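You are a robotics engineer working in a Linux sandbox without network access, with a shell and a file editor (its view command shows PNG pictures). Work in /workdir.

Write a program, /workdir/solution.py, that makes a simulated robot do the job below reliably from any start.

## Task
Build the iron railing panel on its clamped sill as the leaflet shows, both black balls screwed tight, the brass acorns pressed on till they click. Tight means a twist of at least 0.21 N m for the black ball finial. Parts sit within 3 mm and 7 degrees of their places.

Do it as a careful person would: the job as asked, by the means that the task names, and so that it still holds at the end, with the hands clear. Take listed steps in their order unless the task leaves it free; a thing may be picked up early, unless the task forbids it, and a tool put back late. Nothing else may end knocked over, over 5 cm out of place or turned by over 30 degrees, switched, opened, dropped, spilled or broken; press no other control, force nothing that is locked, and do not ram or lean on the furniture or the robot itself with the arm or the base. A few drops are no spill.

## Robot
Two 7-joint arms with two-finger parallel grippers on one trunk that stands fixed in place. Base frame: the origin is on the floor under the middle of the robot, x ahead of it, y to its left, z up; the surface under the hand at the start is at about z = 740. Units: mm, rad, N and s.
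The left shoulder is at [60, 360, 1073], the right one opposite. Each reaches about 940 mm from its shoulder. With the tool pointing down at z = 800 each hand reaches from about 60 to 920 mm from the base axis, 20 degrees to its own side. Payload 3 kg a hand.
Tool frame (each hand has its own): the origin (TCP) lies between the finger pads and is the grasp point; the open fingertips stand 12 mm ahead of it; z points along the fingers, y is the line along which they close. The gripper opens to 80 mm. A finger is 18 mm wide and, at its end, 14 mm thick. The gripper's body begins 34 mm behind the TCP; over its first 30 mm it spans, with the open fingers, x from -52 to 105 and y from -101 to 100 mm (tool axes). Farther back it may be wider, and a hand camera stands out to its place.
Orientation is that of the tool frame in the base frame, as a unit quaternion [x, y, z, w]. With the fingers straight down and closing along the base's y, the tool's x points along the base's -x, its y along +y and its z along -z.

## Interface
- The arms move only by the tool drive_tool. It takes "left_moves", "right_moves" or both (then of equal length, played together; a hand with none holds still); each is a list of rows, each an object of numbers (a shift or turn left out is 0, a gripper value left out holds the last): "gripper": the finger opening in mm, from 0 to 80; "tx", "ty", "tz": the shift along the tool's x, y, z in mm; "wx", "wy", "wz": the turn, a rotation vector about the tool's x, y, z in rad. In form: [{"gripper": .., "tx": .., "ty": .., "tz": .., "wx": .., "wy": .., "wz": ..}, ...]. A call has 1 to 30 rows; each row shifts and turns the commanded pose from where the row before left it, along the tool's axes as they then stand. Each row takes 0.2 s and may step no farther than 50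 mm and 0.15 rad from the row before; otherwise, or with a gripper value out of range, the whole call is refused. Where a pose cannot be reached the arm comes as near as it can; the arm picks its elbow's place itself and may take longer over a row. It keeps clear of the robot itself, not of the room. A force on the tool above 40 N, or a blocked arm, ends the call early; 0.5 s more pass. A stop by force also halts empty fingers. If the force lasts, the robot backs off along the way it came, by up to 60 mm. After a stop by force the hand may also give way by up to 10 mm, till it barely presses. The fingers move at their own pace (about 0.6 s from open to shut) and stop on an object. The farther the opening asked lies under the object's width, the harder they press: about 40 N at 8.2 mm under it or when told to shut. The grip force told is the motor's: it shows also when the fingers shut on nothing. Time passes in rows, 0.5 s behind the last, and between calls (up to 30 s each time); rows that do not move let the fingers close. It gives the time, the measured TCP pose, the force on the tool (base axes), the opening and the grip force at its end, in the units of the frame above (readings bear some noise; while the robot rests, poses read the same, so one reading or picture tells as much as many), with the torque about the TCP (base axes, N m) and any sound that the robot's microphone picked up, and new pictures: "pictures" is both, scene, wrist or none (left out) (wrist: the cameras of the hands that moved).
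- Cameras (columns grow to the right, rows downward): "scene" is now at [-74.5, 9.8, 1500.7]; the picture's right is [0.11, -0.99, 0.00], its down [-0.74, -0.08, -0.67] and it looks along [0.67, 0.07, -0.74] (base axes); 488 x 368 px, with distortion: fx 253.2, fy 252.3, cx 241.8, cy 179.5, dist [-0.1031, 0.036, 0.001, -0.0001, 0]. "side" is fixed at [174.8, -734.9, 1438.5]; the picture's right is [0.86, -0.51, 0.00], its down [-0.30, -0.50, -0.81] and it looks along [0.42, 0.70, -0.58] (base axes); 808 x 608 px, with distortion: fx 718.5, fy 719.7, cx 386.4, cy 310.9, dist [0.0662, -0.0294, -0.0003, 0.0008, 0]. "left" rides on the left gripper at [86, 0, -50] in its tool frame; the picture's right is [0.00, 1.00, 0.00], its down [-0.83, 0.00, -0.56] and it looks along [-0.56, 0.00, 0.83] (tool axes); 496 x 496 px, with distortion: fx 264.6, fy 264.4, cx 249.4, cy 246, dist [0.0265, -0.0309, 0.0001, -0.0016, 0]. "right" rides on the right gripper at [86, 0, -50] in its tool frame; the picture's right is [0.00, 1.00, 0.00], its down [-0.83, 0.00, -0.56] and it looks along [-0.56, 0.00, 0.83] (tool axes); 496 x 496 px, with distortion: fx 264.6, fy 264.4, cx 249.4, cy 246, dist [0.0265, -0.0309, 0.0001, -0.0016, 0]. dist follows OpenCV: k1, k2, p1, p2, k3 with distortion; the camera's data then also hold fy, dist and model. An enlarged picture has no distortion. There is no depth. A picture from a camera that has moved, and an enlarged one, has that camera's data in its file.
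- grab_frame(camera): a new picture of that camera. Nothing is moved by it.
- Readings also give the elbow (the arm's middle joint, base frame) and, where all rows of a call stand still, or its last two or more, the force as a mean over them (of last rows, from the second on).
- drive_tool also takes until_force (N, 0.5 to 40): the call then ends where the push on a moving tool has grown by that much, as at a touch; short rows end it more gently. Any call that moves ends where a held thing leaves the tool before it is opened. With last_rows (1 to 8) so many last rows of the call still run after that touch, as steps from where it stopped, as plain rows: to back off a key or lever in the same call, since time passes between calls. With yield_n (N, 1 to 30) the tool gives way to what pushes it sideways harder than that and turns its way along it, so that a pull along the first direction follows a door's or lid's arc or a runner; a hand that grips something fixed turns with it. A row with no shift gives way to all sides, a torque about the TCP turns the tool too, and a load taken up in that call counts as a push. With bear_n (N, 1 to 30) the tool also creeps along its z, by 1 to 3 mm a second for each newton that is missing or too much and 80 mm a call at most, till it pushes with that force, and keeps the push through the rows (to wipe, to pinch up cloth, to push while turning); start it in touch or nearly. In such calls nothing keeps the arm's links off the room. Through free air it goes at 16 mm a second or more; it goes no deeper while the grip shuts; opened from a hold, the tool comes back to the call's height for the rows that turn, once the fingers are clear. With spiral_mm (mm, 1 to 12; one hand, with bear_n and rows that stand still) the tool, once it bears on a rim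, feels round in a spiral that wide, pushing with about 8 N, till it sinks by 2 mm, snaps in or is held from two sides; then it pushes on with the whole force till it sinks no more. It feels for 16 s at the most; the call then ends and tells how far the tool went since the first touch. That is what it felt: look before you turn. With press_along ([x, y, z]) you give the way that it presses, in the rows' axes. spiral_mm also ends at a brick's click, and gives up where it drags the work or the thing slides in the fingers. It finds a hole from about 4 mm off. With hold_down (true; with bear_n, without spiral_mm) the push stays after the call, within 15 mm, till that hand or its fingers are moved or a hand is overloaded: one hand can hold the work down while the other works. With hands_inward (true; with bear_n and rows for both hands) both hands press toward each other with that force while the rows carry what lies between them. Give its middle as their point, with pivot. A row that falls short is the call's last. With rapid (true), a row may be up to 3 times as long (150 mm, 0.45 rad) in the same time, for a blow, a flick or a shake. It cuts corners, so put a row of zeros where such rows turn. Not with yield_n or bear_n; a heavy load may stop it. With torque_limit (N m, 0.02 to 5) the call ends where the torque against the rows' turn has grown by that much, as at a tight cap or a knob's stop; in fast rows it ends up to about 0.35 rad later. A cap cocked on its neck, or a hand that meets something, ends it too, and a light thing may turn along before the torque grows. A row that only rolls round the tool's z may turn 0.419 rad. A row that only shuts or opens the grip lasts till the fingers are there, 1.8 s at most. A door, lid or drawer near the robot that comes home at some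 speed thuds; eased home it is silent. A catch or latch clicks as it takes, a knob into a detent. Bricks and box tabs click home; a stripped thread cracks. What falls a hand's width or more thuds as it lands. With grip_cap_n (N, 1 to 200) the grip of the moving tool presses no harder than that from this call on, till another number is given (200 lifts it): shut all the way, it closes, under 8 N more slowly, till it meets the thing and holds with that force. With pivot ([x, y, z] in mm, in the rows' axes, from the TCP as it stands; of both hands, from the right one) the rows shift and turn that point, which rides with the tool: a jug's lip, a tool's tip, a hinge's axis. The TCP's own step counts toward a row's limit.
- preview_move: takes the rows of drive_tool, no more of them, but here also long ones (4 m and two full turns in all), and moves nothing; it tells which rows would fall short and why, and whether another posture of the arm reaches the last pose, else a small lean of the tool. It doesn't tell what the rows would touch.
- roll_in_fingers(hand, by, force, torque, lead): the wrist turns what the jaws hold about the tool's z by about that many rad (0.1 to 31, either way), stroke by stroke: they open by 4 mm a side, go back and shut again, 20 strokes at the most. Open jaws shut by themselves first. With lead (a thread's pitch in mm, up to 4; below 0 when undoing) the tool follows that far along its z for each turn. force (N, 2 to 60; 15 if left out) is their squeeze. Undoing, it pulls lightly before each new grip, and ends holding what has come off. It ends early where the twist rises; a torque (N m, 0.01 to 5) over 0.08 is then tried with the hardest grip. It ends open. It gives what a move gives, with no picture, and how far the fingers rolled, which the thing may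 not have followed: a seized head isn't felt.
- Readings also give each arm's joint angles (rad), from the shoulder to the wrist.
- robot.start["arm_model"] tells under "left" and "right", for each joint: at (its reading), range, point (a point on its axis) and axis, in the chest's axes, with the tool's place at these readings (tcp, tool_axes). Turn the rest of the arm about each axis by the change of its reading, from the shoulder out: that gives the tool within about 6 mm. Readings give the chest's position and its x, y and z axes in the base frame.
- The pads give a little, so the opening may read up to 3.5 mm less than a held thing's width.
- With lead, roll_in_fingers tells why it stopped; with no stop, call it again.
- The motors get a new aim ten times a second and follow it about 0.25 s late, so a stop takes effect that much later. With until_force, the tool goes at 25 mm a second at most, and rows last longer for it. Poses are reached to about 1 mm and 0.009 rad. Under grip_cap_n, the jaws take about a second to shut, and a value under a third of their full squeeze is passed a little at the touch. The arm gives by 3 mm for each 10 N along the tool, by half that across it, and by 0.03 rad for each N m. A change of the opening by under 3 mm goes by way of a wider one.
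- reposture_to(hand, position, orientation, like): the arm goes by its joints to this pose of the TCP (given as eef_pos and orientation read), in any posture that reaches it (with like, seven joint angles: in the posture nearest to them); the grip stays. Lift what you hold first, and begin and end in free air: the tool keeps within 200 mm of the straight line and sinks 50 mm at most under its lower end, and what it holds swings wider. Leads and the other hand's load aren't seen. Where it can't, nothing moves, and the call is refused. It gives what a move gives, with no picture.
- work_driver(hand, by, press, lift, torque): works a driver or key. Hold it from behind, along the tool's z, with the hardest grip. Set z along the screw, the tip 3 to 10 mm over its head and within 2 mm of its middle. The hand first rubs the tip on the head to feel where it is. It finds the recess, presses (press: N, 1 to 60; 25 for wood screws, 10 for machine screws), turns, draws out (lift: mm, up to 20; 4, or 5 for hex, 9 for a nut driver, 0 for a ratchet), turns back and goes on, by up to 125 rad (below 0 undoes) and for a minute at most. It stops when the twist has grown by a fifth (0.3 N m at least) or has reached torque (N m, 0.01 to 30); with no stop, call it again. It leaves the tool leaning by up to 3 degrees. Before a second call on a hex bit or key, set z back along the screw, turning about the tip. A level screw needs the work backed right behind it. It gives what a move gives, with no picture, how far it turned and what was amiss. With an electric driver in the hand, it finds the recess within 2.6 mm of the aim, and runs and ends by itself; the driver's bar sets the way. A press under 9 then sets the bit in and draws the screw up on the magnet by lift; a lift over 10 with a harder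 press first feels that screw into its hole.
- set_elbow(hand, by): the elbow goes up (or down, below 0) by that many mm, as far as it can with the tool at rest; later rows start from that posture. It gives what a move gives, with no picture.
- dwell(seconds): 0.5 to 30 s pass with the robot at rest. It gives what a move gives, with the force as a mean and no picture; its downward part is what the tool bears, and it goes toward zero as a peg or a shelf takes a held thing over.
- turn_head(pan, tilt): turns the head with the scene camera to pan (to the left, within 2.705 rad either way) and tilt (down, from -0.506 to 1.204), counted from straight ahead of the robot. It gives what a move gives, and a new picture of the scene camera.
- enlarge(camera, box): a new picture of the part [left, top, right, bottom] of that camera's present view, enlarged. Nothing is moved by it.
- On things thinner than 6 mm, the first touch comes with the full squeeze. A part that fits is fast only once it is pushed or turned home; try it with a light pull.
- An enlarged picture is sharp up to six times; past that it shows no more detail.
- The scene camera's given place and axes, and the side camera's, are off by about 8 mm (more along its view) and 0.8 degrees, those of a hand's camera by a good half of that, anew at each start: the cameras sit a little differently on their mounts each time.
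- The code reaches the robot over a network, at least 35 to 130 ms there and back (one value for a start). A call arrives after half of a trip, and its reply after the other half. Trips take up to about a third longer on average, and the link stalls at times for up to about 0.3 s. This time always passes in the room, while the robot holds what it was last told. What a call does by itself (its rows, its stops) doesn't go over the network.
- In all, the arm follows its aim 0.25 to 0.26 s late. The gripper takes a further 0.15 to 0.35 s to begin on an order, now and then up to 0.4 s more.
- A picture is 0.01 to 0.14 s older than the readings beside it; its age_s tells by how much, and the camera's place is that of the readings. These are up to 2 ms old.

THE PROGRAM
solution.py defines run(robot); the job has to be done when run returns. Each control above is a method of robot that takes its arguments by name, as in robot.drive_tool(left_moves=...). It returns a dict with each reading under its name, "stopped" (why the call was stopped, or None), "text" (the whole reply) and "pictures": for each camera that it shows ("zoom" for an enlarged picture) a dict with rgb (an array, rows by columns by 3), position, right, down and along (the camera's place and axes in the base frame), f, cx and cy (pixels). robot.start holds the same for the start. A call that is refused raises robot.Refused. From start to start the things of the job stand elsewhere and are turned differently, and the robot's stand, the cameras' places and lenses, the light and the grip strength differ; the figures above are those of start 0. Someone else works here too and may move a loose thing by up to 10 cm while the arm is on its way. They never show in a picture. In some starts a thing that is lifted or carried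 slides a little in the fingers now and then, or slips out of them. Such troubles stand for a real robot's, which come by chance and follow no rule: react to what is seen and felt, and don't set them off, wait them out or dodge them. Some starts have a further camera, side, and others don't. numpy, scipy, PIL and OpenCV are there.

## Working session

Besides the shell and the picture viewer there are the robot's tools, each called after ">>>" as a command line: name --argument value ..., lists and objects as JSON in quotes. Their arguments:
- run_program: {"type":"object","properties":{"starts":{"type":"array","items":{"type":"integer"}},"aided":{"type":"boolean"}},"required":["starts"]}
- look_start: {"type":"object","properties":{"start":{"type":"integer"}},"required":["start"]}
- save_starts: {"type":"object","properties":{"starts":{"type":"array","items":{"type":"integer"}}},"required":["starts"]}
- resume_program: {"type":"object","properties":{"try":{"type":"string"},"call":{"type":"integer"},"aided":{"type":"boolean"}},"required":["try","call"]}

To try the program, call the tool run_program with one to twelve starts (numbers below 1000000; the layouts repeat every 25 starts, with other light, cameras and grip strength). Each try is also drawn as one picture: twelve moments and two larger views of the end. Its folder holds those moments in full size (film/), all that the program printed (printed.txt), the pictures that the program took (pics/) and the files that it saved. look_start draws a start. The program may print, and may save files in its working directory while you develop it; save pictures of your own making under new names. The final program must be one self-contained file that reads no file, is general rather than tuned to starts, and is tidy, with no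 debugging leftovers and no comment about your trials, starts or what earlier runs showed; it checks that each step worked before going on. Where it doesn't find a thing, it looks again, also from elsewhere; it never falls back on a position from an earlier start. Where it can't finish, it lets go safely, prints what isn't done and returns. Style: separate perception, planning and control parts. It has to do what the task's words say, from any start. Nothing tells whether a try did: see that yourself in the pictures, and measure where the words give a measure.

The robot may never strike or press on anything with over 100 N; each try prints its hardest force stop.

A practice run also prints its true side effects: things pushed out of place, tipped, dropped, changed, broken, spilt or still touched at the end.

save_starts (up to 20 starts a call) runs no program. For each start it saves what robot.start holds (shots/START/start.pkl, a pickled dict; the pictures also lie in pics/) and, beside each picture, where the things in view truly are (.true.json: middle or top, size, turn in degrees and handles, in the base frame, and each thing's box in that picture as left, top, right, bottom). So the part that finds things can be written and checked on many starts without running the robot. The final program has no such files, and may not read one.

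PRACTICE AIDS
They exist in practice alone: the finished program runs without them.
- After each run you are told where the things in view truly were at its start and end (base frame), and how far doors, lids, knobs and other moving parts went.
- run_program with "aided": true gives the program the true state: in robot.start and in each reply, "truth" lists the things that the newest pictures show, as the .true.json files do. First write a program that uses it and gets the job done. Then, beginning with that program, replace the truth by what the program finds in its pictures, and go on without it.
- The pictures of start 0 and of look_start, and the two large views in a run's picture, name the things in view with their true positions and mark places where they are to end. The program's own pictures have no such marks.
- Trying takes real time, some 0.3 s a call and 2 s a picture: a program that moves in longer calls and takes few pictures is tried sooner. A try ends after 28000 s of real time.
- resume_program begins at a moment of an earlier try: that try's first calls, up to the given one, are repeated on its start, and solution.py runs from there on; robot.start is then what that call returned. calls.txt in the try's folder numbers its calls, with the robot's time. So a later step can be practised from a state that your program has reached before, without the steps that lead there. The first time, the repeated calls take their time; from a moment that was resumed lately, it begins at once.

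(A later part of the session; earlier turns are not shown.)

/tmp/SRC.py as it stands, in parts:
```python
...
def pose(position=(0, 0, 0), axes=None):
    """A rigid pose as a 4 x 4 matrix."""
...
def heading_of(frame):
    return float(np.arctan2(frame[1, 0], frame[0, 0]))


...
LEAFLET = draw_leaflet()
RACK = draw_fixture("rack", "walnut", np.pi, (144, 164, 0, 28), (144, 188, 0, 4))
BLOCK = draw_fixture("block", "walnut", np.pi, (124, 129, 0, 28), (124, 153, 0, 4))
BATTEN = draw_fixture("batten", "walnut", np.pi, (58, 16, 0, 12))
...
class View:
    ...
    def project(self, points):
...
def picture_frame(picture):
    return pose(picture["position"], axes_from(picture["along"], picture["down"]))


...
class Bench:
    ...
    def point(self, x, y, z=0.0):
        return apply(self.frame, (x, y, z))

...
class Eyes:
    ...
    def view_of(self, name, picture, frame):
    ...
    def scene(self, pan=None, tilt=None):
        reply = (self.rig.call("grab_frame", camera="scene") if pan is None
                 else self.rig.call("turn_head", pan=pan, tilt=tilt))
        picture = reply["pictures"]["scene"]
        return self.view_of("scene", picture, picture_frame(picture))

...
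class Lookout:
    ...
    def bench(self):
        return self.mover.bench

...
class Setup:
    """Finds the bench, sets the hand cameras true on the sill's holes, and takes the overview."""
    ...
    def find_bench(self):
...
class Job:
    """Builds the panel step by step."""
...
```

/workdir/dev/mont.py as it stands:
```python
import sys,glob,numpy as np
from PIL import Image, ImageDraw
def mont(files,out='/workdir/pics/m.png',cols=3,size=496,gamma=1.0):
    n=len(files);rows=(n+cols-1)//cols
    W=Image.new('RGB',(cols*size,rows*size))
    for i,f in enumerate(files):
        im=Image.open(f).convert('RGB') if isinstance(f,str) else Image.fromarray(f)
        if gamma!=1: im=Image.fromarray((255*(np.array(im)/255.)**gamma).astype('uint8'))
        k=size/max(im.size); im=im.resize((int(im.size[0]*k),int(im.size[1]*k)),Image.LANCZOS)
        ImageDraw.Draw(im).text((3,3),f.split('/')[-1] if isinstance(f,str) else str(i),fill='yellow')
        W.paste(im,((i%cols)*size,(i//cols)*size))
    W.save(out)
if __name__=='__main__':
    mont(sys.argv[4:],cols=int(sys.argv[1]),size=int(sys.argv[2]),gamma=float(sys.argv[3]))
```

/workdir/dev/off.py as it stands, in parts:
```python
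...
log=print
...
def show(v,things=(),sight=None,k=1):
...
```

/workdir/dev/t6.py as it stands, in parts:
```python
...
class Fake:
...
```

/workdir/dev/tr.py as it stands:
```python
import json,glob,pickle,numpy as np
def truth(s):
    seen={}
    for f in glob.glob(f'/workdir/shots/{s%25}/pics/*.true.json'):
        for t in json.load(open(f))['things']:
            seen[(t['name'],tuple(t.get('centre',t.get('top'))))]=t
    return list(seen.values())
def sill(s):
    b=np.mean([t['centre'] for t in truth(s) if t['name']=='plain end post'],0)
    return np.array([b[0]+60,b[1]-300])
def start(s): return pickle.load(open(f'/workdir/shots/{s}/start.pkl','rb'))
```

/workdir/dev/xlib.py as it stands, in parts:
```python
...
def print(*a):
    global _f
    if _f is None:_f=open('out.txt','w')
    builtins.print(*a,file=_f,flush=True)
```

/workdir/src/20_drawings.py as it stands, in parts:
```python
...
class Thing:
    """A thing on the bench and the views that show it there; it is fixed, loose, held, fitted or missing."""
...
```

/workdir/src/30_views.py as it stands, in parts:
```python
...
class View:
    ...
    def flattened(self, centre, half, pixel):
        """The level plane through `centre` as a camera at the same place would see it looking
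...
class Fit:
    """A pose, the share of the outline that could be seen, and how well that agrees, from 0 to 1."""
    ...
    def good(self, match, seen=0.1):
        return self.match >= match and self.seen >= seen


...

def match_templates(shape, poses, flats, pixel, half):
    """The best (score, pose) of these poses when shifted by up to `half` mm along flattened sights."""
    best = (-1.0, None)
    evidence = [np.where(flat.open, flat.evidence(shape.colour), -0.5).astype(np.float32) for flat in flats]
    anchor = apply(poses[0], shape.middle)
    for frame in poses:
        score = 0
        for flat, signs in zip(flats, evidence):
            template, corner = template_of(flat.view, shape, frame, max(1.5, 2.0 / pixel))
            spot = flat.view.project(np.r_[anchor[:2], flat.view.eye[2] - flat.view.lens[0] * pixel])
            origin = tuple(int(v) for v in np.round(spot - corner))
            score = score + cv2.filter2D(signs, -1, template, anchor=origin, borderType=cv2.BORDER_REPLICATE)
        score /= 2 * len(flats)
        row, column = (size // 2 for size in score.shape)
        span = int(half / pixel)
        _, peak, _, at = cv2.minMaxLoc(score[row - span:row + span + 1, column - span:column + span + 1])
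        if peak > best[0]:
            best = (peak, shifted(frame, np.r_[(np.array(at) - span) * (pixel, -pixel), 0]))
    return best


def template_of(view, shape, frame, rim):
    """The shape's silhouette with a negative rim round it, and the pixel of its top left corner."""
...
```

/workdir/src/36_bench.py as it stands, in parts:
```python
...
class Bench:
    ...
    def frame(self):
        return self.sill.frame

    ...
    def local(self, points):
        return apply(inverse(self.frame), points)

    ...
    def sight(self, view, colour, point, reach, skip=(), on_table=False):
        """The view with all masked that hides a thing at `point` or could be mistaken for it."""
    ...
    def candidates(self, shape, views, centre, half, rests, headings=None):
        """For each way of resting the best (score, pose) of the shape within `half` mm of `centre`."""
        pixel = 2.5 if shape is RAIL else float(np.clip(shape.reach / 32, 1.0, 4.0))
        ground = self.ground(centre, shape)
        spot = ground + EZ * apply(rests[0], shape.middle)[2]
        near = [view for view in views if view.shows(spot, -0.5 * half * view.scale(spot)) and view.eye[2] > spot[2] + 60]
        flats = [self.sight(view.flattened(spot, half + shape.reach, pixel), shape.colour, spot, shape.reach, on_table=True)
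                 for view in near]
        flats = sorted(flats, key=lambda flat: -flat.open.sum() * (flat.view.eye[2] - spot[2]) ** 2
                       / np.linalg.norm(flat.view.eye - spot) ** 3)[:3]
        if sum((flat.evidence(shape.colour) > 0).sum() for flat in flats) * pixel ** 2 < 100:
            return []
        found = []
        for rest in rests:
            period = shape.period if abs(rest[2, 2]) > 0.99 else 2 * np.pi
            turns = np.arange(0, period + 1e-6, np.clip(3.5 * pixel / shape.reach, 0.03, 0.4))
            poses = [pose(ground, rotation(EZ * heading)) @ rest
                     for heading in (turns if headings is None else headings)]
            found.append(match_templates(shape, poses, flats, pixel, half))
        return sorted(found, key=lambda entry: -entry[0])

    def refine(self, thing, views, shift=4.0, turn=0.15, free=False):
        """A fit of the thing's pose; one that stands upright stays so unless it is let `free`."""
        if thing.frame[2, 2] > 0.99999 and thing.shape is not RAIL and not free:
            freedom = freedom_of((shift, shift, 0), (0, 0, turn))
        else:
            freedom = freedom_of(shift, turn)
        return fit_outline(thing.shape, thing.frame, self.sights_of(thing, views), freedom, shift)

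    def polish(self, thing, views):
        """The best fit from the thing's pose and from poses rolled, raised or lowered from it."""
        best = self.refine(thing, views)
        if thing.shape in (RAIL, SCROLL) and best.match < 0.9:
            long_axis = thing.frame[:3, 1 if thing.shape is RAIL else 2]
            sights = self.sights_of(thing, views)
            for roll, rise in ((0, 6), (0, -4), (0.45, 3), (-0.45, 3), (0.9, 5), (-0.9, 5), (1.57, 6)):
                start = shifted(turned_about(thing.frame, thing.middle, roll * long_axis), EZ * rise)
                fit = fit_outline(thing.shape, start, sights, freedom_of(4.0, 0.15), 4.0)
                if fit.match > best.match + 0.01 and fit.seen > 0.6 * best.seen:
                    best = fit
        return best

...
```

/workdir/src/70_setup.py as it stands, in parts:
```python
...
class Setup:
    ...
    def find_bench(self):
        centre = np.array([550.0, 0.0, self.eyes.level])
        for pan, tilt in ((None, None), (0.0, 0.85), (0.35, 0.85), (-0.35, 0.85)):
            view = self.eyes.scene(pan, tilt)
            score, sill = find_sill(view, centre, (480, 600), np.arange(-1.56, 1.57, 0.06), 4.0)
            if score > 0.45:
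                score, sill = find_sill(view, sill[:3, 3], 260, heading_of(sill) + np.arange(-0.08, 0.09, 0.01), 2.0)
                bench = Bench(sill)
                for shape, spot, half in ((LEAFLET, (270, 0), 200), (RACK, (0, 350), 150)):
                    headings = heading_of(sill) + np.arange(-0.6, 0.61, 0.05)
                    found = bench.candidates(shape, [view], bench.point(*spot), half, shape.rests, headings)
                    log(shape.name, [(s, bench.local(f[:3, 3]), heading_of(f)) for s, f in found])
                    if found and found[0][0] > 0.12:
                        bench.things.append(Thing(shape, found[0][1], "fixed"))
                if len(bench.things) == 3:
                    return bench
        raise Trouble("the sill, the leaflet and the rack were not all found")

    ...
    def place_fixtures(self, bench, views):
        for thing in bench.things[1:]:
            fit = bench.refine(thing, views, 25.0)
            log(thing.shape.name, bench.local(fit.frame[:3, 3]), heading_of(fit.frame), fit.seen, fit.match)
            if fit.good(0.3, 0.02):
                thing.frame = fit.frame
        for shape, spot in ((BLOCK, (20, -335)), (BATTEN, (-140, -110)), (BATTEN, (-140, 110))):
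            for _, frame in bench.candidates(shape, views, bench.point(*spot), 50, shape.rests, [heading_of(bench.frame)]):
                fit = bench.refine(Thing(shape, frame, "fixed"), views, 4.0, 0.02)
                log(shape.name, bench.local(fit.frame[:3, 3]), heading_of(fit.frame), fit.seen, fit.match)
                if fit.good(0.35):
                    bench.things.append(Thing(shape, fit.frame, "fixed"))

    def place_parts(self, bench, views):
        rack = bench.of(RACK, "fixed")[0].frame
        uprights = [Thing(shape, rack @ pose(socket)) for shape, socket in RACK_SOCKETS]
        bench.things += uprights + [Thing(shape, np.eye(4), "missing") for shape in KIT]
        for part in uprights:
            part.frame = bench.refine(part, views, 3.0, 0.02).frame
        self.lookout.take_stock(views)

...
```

View /workdir/pics/m.png

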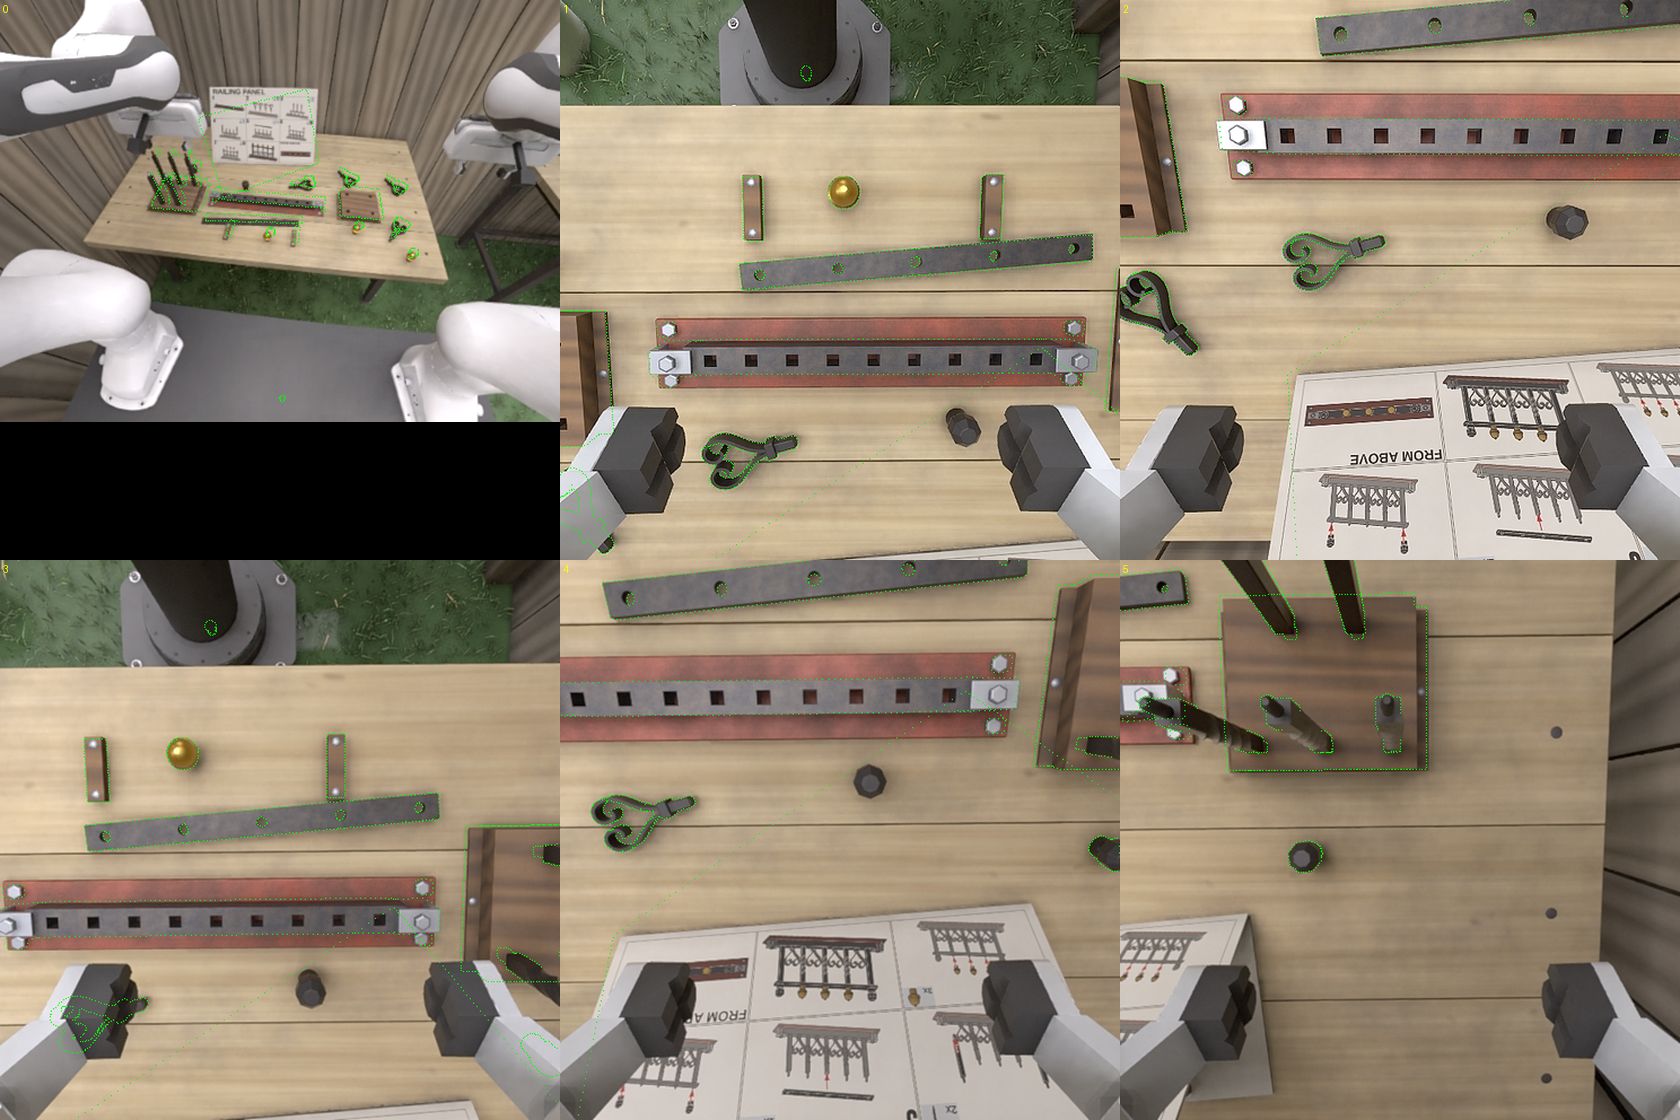

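```bash
cd /workdir; python3 - <<'EOF'
s=open('src/36_bench.py').read()
s=s.replace("""shape.colour, spot, shape.reach, on_table=True)
                 for view in near]""","""shape.colour, spot, shape.reach,
                            on_table=shape is not LEAFLET) for view in near]""")
open('src/36_bench.py','w').write(s)
EOF
cd dev; cat > t15.py <<'EOF'
from t6 import *
import off
ims=[]
for st in range(25):
    r=Fake();r.start=tr.start(st);job=Job(r)
    job.eyes.scene=lambda p,t:job.eyes.view_of('scene',r.start['pictures']['scene'],picture_frame(r.start['pictures']['scene']))
    out=[];off.log=lambda *a:out.append(a)
    try:
        b=Setup(job.mover,job.eyes,job.lookout).find_bench()
        print(st,[(n,round(x[0][0],2),x[0][1][:2].round().tolist(),round(x[0][2],2)) for n,x in out])
        ims.append(show(job.eyes.scene(0,0),b.things)[20:260,90:400])
    except Trouble as e: print(st,e,out[:2])
mont(ims,cols=5,size=330)
EOF
python3 t15.py
```

```text
0 [('leaflet', 0.48, [317.0, 87.0], -0.37), ('rack', 0.63, [-12.0, 328.0], 0.03)]
1 [('leaflet', 0.62, [234.0, 80.0], 0.05), ('rack', 0.55, [-19.0, 331.0], 0.0)]
2 [('leaflet', 0.56, [274.0, 36.0], -0.06), ('rack', 0.61, [-18.0, 335.0], 0.04)]
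3 [('leaflet', 0.39, [239.0, 71.0], -0.64), ('rack', 0.58, [-22.0, 334.0], 0.01)]
4 [('leaflet', 0.27, [258.0, -52.0], 0.0), ('rack', 0.64, [-19.0, 331.0], 0.0)]
5 [('leaflet', 0.44, [254.0, -44.0], -0.26), ('rack', 0.65, [-15.0, 335.0], -0.01)]
6 [('leaflet', 0.44, [247.0, -72.0], 0.03), ('rack', 0.65, [-18.0, 331.0], -0.02)]
7 [('leaflet', 0.48, [336.0, 95.0], 0.27), ('rack', 0.67, [-15.0, 332.0], 0.02)]
8 [('leaflet', 0.73, [252.0, -57.0], 0.17), ('rack', 0.71, [-22.0, 331.0], 0.02)]
9 [('leaflet', 0.57, [341.0, 73.0], 0.04), ('rack', 0.53, [-15.0, 339.0], -0.01)]
10 [('leaflet', 0.5, [265.0, -48.0], 0.07), ('rack', 0.51, [-12.0, 328.0], 0.02)]
11 [('leaflet', 0.52, [276.0, 96.0], 0.13), ('rack', 0.52, [-18.0, 335.0], 0.03)]
12 [('leaflet', 0.64, [242.0, 72.0], 0.25), ('rack', 0.53, [-11.0, 331.0], 0.0)]
13 [('leaflet', 0.41, [198.0, 48.0], -0.15), ('rack', 0.62, [-11.0, 339.0], 0.0)]
14 [('leaflet', 0.58, [331.0, 27.0], 0.22), ('rack', 0.65, [-12.0, 332.0], 0.02)]
15 [('leaflet', 0.51, [278.0, 68.0], 0.0), ('rack', 0.57, [-19.0, 331.0], 0.0)]
16 [('leaflet', 0.51, [211.0, 57.0], 0.06), ('rack', 0.65, [-15.0, 335.0], 0.01)]
17 [('leaflet', 0.49, [258.0, 20.0], -0.05), ('rack', 0.47, [-19.0, 331.0], 0.05)]
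18 [('leaflet', 0.33, [314.0, 120.0], 0.1), ('rack', 0.56, [-15.0, 335.0], 0.0)]
19 [('leaflet', 0.55, [238.0, 24.0], 0.05), ('rack', 0.64, [-19.0, 335.0], 0.0)]
20 [('leaflet', 0.51, [312.0, 101.0], 0.13), ('rack', 0.61, [-18.0, 338.0], -0.02)]
21 [('leaflet', 0.57, [230.0, -72.0], -0.15), ('rack', 0.66, [-15.0, 335.0], 0.05)]
22 [('leaflet', 0.62, [230.0, 84.0], 0.2), ('rack', 0.65, [-11.0, 335.0], 0.0)]
23 [('leaflet', 0.54, [335.0, 47.0], -0.08), ('rack', 0.52, [-11.0, 339.0], 0.02)]
24 [('leaflet', 0.39, [243.0, -53.0], -0.47), ('rack', 0.71, [-18.0, 335.0], -0.02)]
```

View /workdir/pics/m.png

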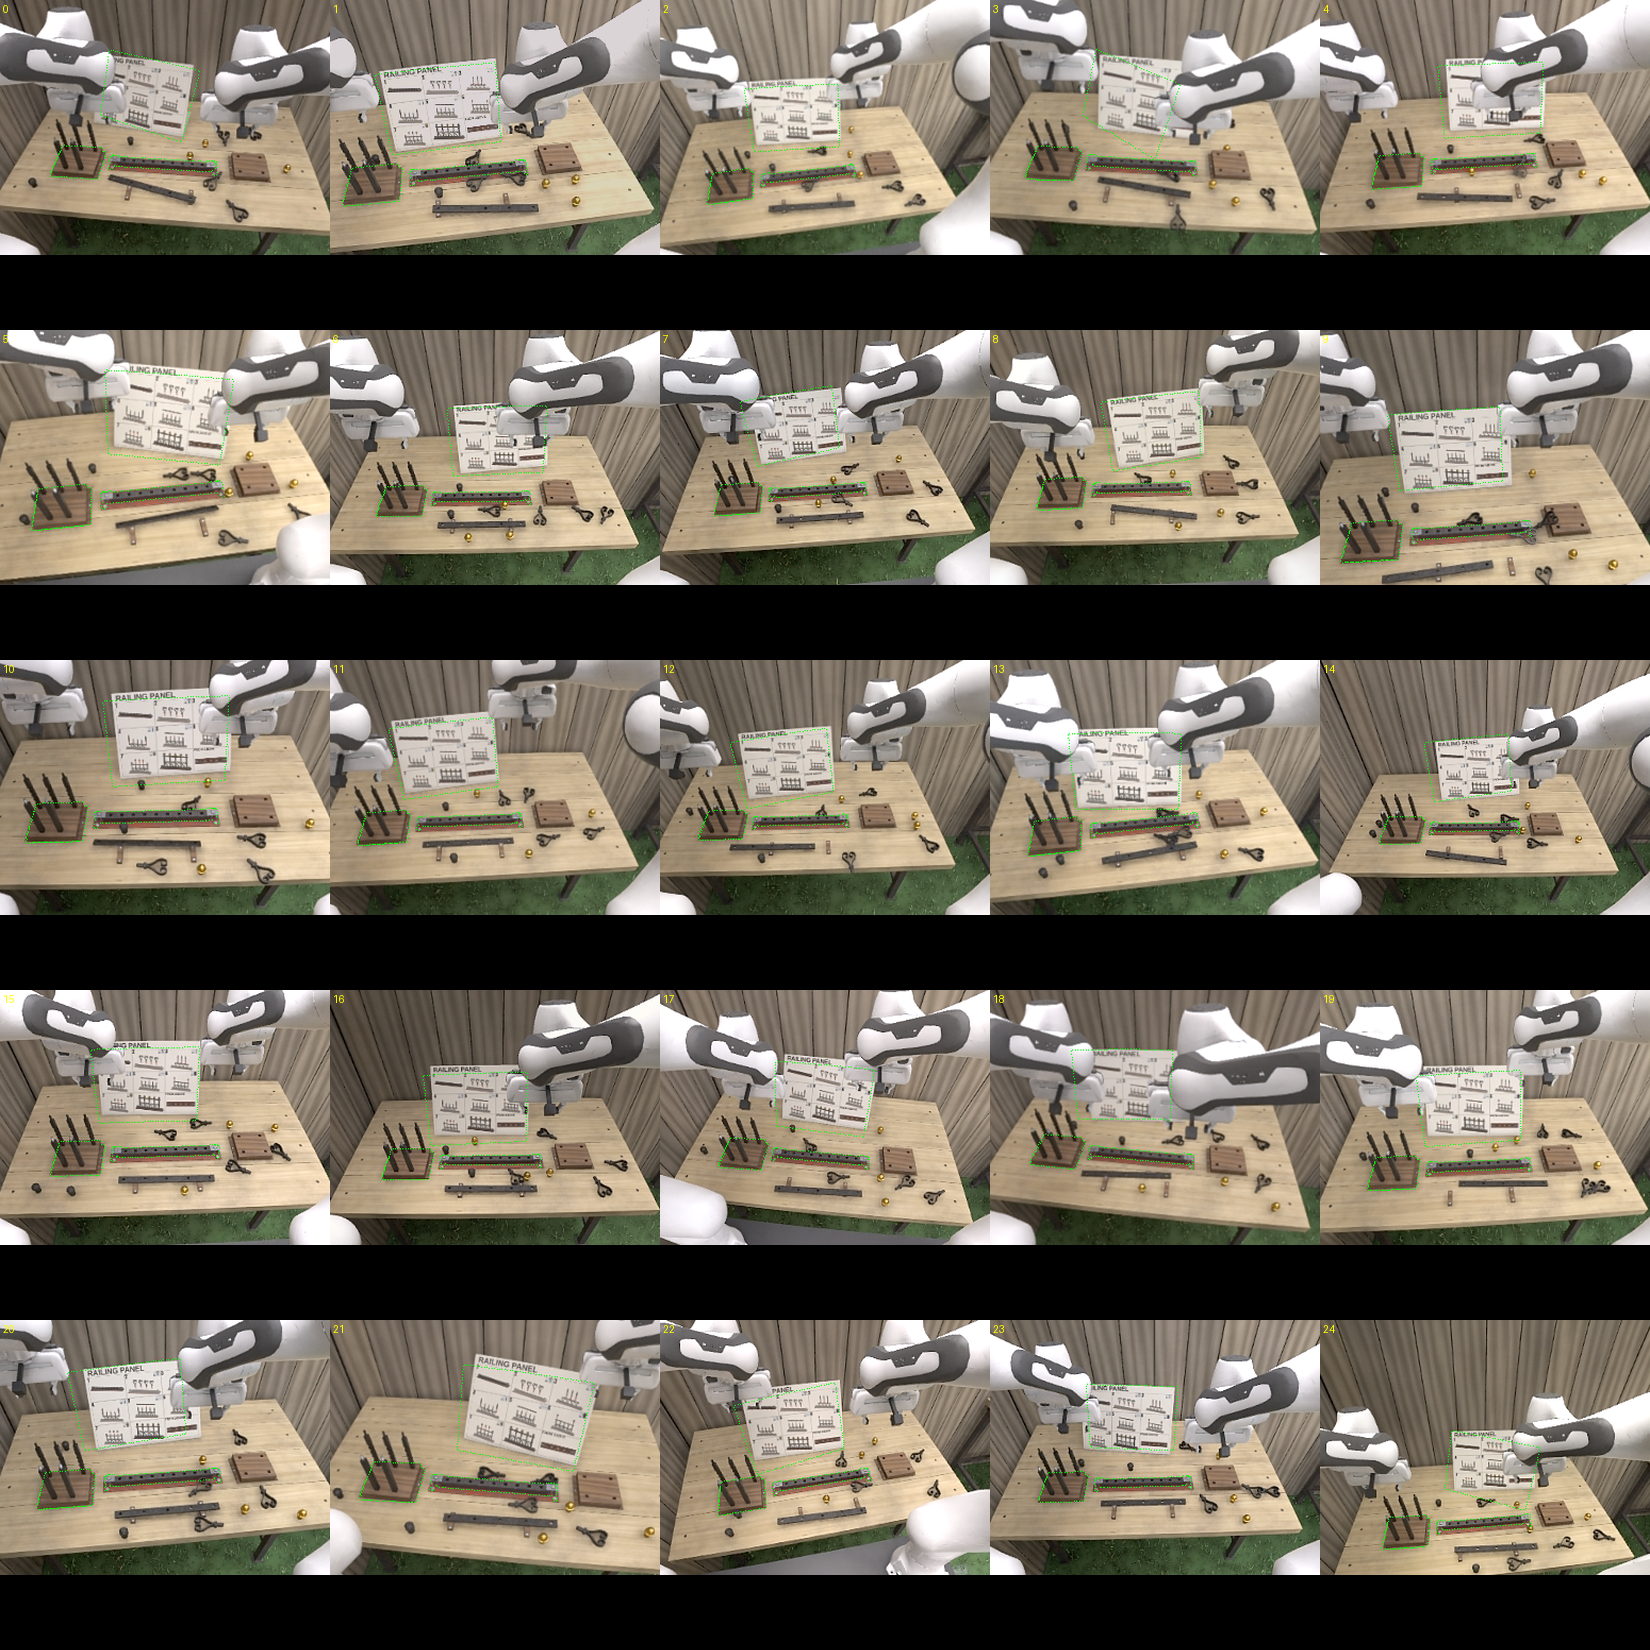

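```bash
cd /workdir; python3 - <<'EOF'
s=open('src/30_views.py').read()
s=s.replace("""def match_templates(shape, poses, flats, pixel, half):
    \"\"\"The best (score, pose) of these poses when shifted by up to `half` mm along flattened sights.\"\"\"
    best = (-1.0, None)
    evidence = [np.where(flat.open, flat.evidence(shape.colour), -0.5).astype(np.float32) for flat in flats]""","""def match_templates(shape, poses, flats, pixel, half, masked):
    \"\"\"The best (score, pose) of these poses when shifted by up to `half` mm along flattened sights,
    whose masked pixels count as that much evidence.\"\"\"
    best = (-1.0, None)
    evidence = [np.where(flat.open, flat.evidence(shape.colour), masked).astype(np.float32) for flat in flats]""")
open('src/30_views.py','w').write(s)
s=open('src/36_bench.py').read()
s=s.replace("""        flats = [self.sight(view.flattened(spot, half + shape.reach, pixel), shape.colour, spot, shape.reach,
                            on_table=shape is not LEAFLET) for view in near]""","""        tall = shape is LEAFLET
        flats = [self.sight(view.flattened(spot, half + shape.reach * (1.5 if tall else 1), pixel), shape.colour, spot,
                            shape.reach, on_table=not tall) for view in near]""")
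s=s.replace("match_templates(shape, poses, flats, pixel, half))","match_templates(shape, poses, flats, pixel, half, 0.0 if tall else -0.5))")
open('src/36_bench.py','w').write(s)
s=open('src/70_setup.py').read()
s=s.replace("""                        bench.things.append(Thing(shape, found[0][1], "fixed"))
""","""                        thing = Thing(shape, found[0][1], "fixed")
                        thing.frame = bench.refine(thing, [view], 20.0).frame
                        bench.things.append(thing)
""")
open('src/70_setup.py','w').write(s)
EOF
cd dev; sed -i 's/print(st,\[(n,round/print(st,b.local(b.things[1].frame[:3,3])[:2].round(),round(heading_of(b.things[1].frame),2),"%.2f"%judge(LEAFLET,b.things[1].frame,b.sights_of(b.things[1],[job.eyes.scene(0,0)])).match,b.local(b.things[2].frame[:3,3])[:2].round(),[(n,round/' t15.py; python3 t15.py | cut -c1-90
```

```text
0 [314. 114.] -0.14 0.94 [-11. 327.] [('leaflet', 0.46, [329.0, 114.0], 0.03), ('rack', 0.
1 [256.  70.] 0.09 0.96 [-14. 333.] [('leaflet', 0.53, [234.0, 80.0], 0.05), ('rack', 0.55
2 [300.  25.] 0.04 0.59 [-18. 336.] [('leaflet', 0.51, [278.0, 36.0], -0.06), ('rack', 0.6
3 [250.  62.] -0.54 0.21 [-18. 333.] [('leaflet', 0.36, [235.0, 67.0], -0.64), ('rack', 0.
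4 [277. -72.] 0.11 0.50 [-16. 333.] [('leaflet', 0.34, [258.0, -52.0], 0.0), ('rack', 0.64
5 [247. -56.] -0.31 0.24 [-15. 334.] [('leaflet', 0.39, [250.0, -40.0], -0.26), ('rack', 0
6 [279. -97.] 0.1 0.99 [-16. 331.] [('leaflet', 0.46, [247.0, -72.0], 0.03), ('rack', 0.65
7 [319. 103.] 0.17 0.69 [-13. 331.] [('leaflet', 0.42, [332.0, 107.0], 0.27), ('rack', 0.6
8 [275. -78.] 0.2 0.99 [-18. 331.] [('leaflet', 0.7, [252.0, -57.0], 0.17), ('rack', 0.71,
9 [342.  53.] 0.01 0.55 [-17. 339.] [('leaflet', 0.52, [341.0, 73.0], 0.04), ('rack', 0.53
10 [268. -78.] 0.09 0.44 [ -9. 331.] [('leaflet', 0.48, [265.0, -48.0], 0.07), ('rack', 0.
11 [316.  89.] 0.13 0.66 [-19. 337.] [('leaflet', 0.47, [280.0, 96.0], 0.13), ('rack', 0.5
12 [284.  56.] 0.12 0.96 [-11. 332.] [('leaflet', 0.63, [242.0, 72.0], 0.25), ('rack', 0.5
13 [214.  37.] -0.09 0.71 [-10. 339.] [('leaflet', 0.39, [202.0, 52.0], -0.1), ('rack', 0.
14 [316.  17.] 0.13 0.62 [-11. 334.] [('leaflet', 0.53, [334.0, 23.0], 0.22), ('rack', 0.6
15 [322.  57.] -0.02 0.85 [-15. 334.] [('leaflet', 0.48, [278.0, 72.0], 0.05), ('rack', 0.
16 [224.  35.] -0.01 0.46 [-13. 335.] [('leaflet', 0.5, [215.0, 57.0], 0.06), ('rack', 0.6
17 [268.   9.] -0.08 0.39 [-16. 331.] [('leaflet', 0.44, [258.0, 20.0], -0.05), ('rack', 0
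18 [305. 119.] 0.08 0.78 [-13. 333.] [('leaflet', 0.3, [314.0, 120.0], 0.1), ('rack', 0.56
19 [259.  12.] 0.09 0.52 [-17. 336.] [('leaflet', 0.5, [238.0, 24.0], 0.05), ('rack', 0.64
20 [316.  49.] 0.07 0.57 [-17. 339.] [('leaflet', 0.49, [317.0, 73.0], 0.13), ('rack', 0.6
21 [272. -96.] -0.23 0.73 [-13. 337.] [('leaflet', 0.54, [230.0, -72.0], -0.15), ('rack', 
22 [279.  69.] 0.01 0.96 [-12. 334.] [('leaflet', 0.59, [230.0, 84.0], 0.2), ('rack', 0.65
23 [340.  61.] -0.12 0.64 [-12. 340.] [('leaflet', 0.52, [335.0, 47.0], -0.08), ('rack', 0
24 [254. -62.] -0.45 0.32 [-16. 331.] [('leaflet', 0.39, [243.0, -53.0], -0.47), ('rack', 
```

View /workdir/pics/m.png

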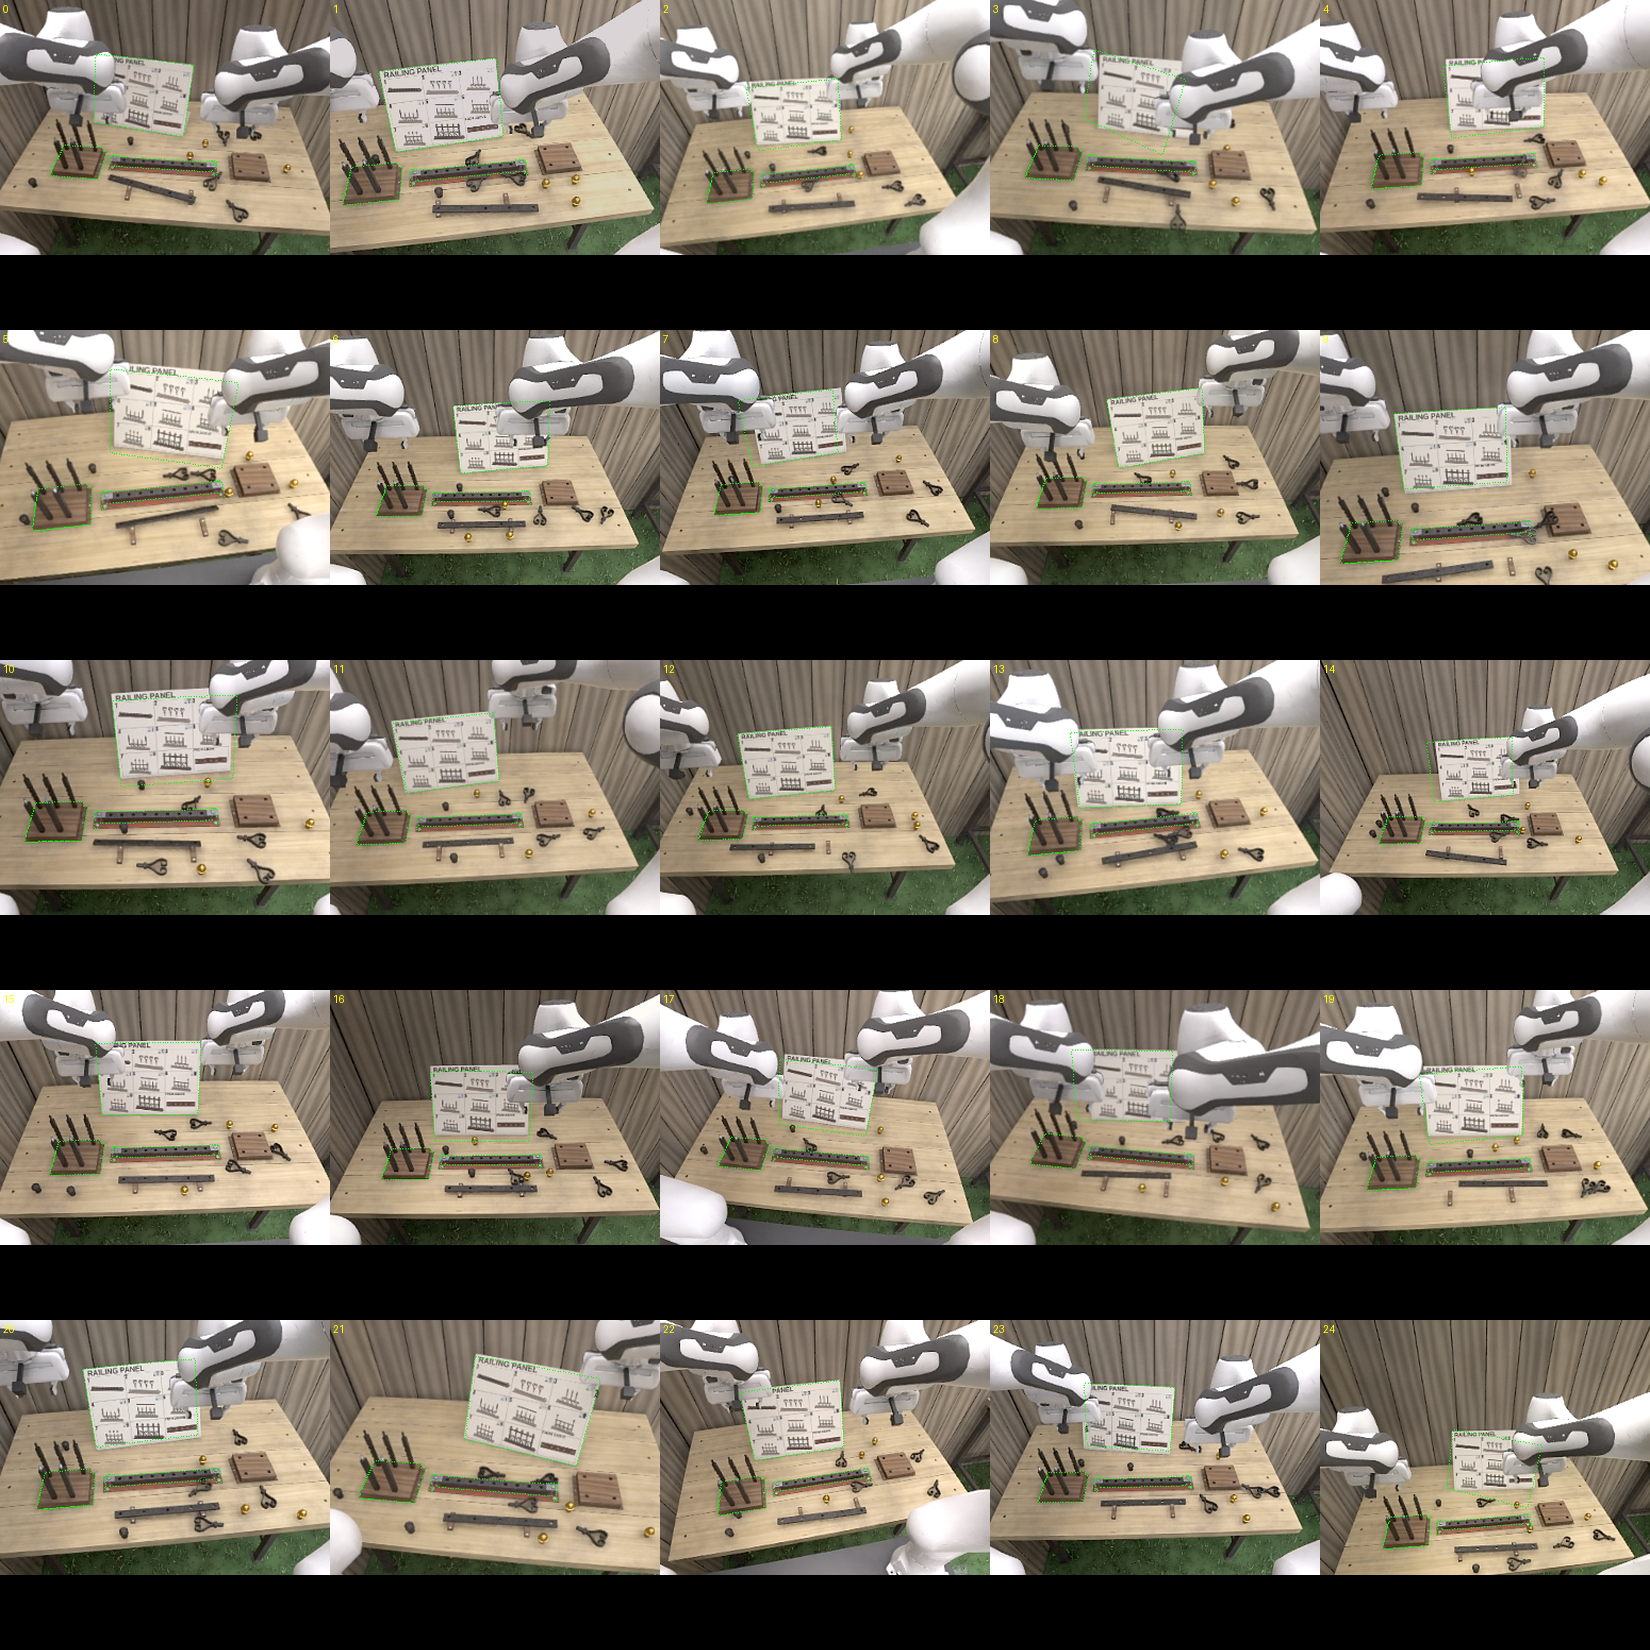

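```bash
cd /workdir/dev; cat > t16.py <<'EOF'
from t6 import *
import off
ims=[];off.log=lambda *a:0
for st in (3,5,10,24):
    r=Fake();r.start=tr.start(st);job=Job(r)
    job.eyes.scene=lambda p,t:job.eyes.view_of('scene',r.start['pictures']['scene'],picture_frame(r.start['pictures']['scene']))
    b=Setup(job.mover,job.eyes,job.lookout).find_bench();L=b.things[1];b.things=b.things[:1]
    v=job.eyes.scene(0,0);spot=b.point(270,0,132)
    f=b.sight(v.flattened(spot,590,4.),'paper',spot,260)
    ims+=[show(f.view,[L],f),np.dstack([(f.evidence('paper')*127+128).astype('uint8')]*3)]
    print(v.image[v.project(L.middle)[::-1].astype(int)[0],v.project(L.middle).astype(int)[0]])
mont(ims,cols=4,size=400)
EOF
python3 t16.py
```

```text
[1.15 1.29 1.57]
[0.7  0.76 0.89]
[0.71 0.78 0.97]
[0.66 0.69 0.79]
```

View /workdir/pics/m.png

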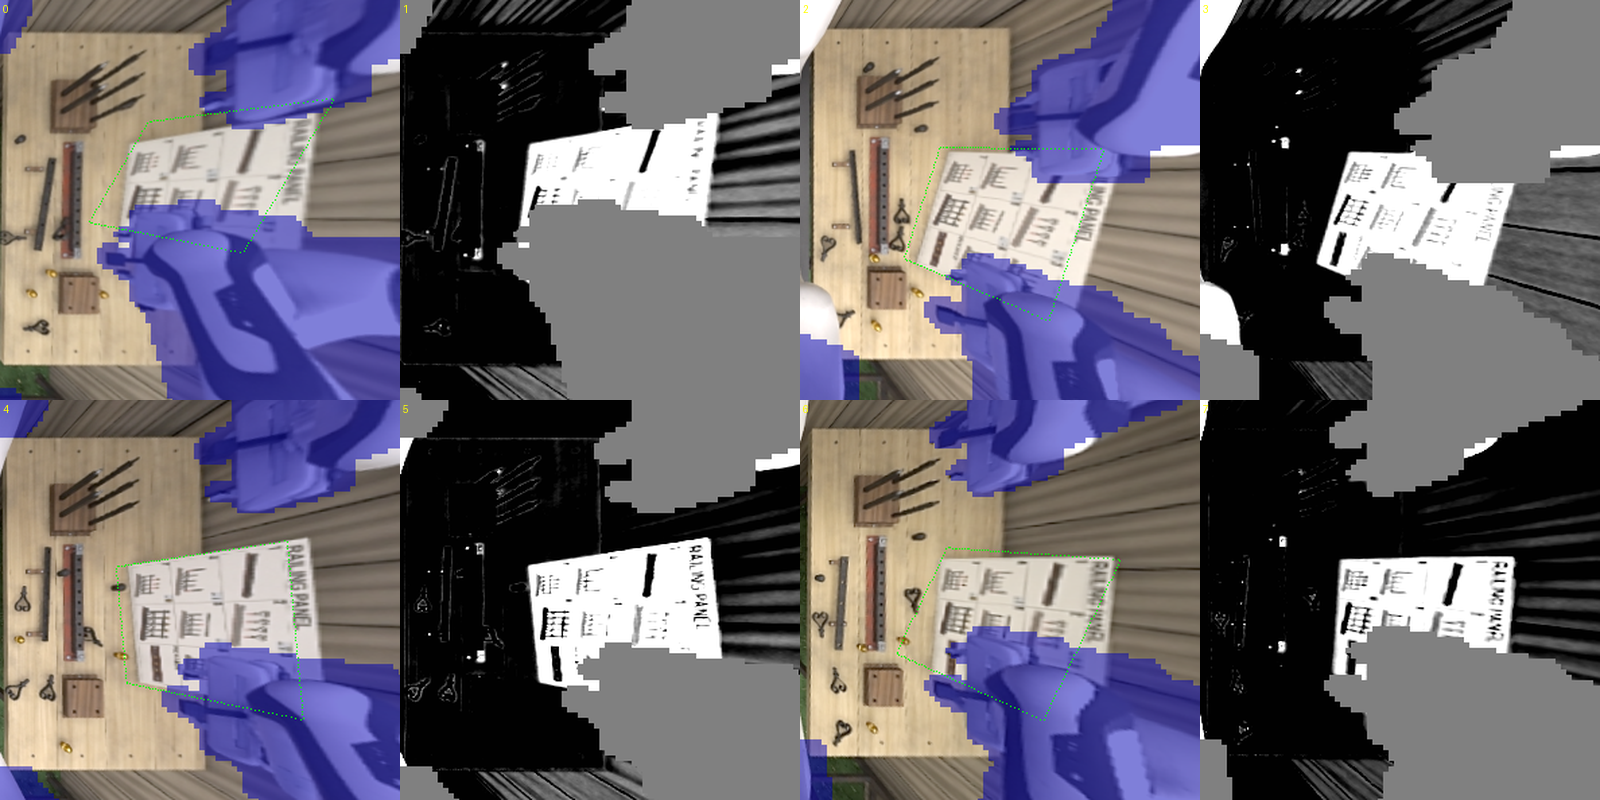

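```bash
cd /workdir; python3 - <<'EOF'
s=open('src/30_views.py').read()
s=s.replace("""def match_templates(shape, poses, flats, pixel, half, masked):
    \"\"\"The best (score, pose) of these poses when shifted by up to `half` mm along flattened sights,
    whose masked pixels count as that much evidence.\"\"\"
    best = (-1.0, None)
""","""def match_templates(shape, poses, flats, pixel, half):
    \"\"\"The best (score, pose) of these poses when shifted by up to `half` mm along flattened sights.\"\"\"
    best = (-1.0, None)
    masked, rim = (0.0, 60 / pixel) if shape is LEAFLET else (-0.5, max(1.5, 2.0 / pixel))
""").replace("template_of(flat.view, shape, frame, max(1.5, 2.0 / pixel))","template_of(flat.view, shape, frame, rim)")
open('src/30_views.py','w').write(s)
s=open('src/36_bench.py').read()
s=s.replace("pixel, half, 0.0 if tall else -0.5))","pixel, half))")
open('src/36_bench.py','w').write(s)
s=open('src/70_setup.py').read()
a=s.index("                for shape, spot, half in ((LEAFLET");b=s.index("                if len(bench.things) == 3")
s=s[:a]+"""                for shape, spot in ((LEAFLET, (290, 0)), (RACK, (0, 350))):
                    fit = bench.find_fixture(shape, [view], bench.point(*spot), 180, 0.6)
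                    log(shape.name, bench.local(fit.frame[:3, 3]), '%.2f %.2f %.2f' % (heading_of(fit.frame), fit.seen, fit.match))
                    if fit.good(0.4, 0.3):
                        bench.things.append(Thing(shape, fit.frame, "fixed"))
"""+s[b:]
a=s.index("        for shape, spot in ((BLOCK, (20");b=s.index("    def place_parts")
s=s[:a]+"""        for shape, spot in ((BLOCK, (20, -335)), (BATTEN, (-140, -110)), (BATTEN, (-140, 110))):
            fit = bench.find_fixture(shape, views, bench.point(*spot), 50, 0.0)
            log(shape.name, bench.local(fit.frame[:3, 3]), '%.3f %.2f %.2f' % (heading_of(fit.frame), fit.seen, fit.match))
            if fit.good(0.35):
                bench.things.append(Thing(shape, fit.frame, "fixed"))

"""+s[b:]
open('src/70_setup.py','w').write(s)
s=open('src/36_bench.py').read()
s=s.replace('''    def polish(self''','''    def find_fixture(self, shape, views, centre, half, swing):
        """The fit of a fixed thing within `half` mm of a point and `swing` rad of the sill's heading."""
        headings = heading_of(self.frame) + np.arange(-swing, swing + 0.01, 0.05)
        for _ in range(2):
            found = self.candidates(shape, views, centre, half, shape.rests, headings)
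            if not found:
                return Fit(pose(centre), 0.0, 0.0)
            centre, half = found[0][1][:3, 3], half / 3
        return self.refine(Thing(shape, found[0][1]), views, shape.reach / 15 + 2, 0.02 + swing / 5)

    def polish(self''')
open('src/36_bench.py','w').write(s)
EOF
cd dev; cat > t15.py <<'EOF'
from t6 import *
import off
ims=[]
for st in range(25):
    r=Fake();r.start=tr.start(st);job=Job(r)
    job.eyes.scene=lambda p,t:job.eyes.view_of('scene',r.start['pictures']['scene'],picture_frame(r.start['pictures']['scene']))
    out=[];off.log=lambda *a:out.append(a)
    try:
        b=Setup(job.mover,job.eyes,job.lookout).find_bench()
        print(st,*[(n,x[:2].round().tolist(),y) for n,x,y in out])
    except Trouble as e: print(st,e,out[:2])
EOF
python3 t15.py
```

```text
0 ('leaflet', [313.0, 114.0], '-0.14 0.69 0.94') ('rack', [-11.0, 327.0], '0.02 0.99 0.89')
1 ('leaflet', [256.0, 70.0], '0.09 0.69 0.96') ('rack', [-14.0, 333.0], '0.01 1.00 0.85')
2 ('leaflet', [318.0, 25.0], '-0.07 0.70 0.76') ('rack', [-18.0, 336.0], '-0.01 1.00 0.89')
3 ('leaflet', [280.0, -7.0], '-0.12 0.49 0.84') ('rack', [-18.0, 333.0], '-0.01 1.00 0.90')
4 ('leaflet', [299.0, -79.0], '-0.03 0.57 0.96') ('rack', [-16.0, 333.0], '0.01 1.00 0.91')
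5 ('leaflet', [285.0, -70.0], '-0.28 0.59 0.88') ('rack', [-15.0, 334.0], '0.01 1.00 0.84')
6 ('leaflet', [279.0, -97.0], '0.10 0.64 0.99') ('rack', [-16.0, 331.0], '-0.02 1.00 0.88')
7 ('leaflet', [325.0, 60.0], '0.16 0.55 0.96') ('rack', [-13.0, 331.0], '0.02 1.00 0.90')
8 ('leaflet', [275.0, -78.0], '0.20 0.85 0.99') ('rack', [-18.0, 331.0], '-0.02 1.00 0.90')
9 ('leaflet', [316.0, 47.0], '0.02 0.78 0.59') ('rack', [-17.0, 339.0], '-0.01 1.00 0.84')
10 ('leaflet', [310.0, -72.0], '0.10 0.73 0.84') ('rack', [-9.0, 331.0], '0.01 1.00 0.90')
11 ('leaflet', [316.0, 89.0], '0.13 0.80 0.66') ('rack', [-19.0, 337.0], '-0.02 1.00 0.85')
12 ('leaflet', [284.0, 56.0], '0.12 0.93 0.97') ('rack', [-11.0, 332.0], '0.00 1.00 0.86')
13 ('leaflet', [214.0, 37.0], '-0.09 0.50 0.71') ('rack', [-10.0, 339.0], '-0.02 1.00 0.84')
14 ('leaflet', [321.0, -24.0], '0.13 0.73 0.99') ('rack', [-11.0, 334.0], '0.01 1.00 0.89')
15 ('leaflet', [322.0, 57.0], '-0.02 0.67 0.85') ('rack', [-15.0, 334.0], '0.00 1.00 0.91')
16 ('leaflet', [265.0, 42.0], '0.01 0.76 0.84') ('rack', [-13.0, 335.0], '0.01 1.00 0.85')
17 ('leaflet', [313.0, 1.0], '-0.09 0.62 0.99') ('rack', [-16.0, 331.0], '0.01 1.00 0.89')
18 ('leaflet', [307.0, 90.0], '0.08 0.48 0.77') ('rack', [-13.0, 333.0], '0.00 1.00 0.91')
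19 ('leaflet', [285.0, 8.0], '-0.05 0.65 0.84') ('rack', [-17.0, 336.0], '0.00 1.00 0.91')
20 ('leaflet', [295.0, 45.0], '0.07 0.77 0.66') ('rack', [-17.0, 339.0], '-0.01 1.00 0.88')
21 ('leaflet', [273.0, -96.0], '-0.23 0.87 0.73') ('rack', [-13.0, 337.0], '0.00 1.00 0.86')
22 ('leaflet', [279.0, 69.0], '0.01 0.80 0.96') ('rack', [-12.0, 334.0], '-0.01 1.00 0.87')
23 ('leaflet', [312.0, 65.0], '-0.12 0.80 0.65') ('rack', [-12.0, 340.0], '0.02 1.00 0.90')
24 ('leaflet', [314.0, -85.0], '-0.07 0.64 1.00') ('rack', [-16.0, 331.0], '-0.01 1.00 0.91')
```

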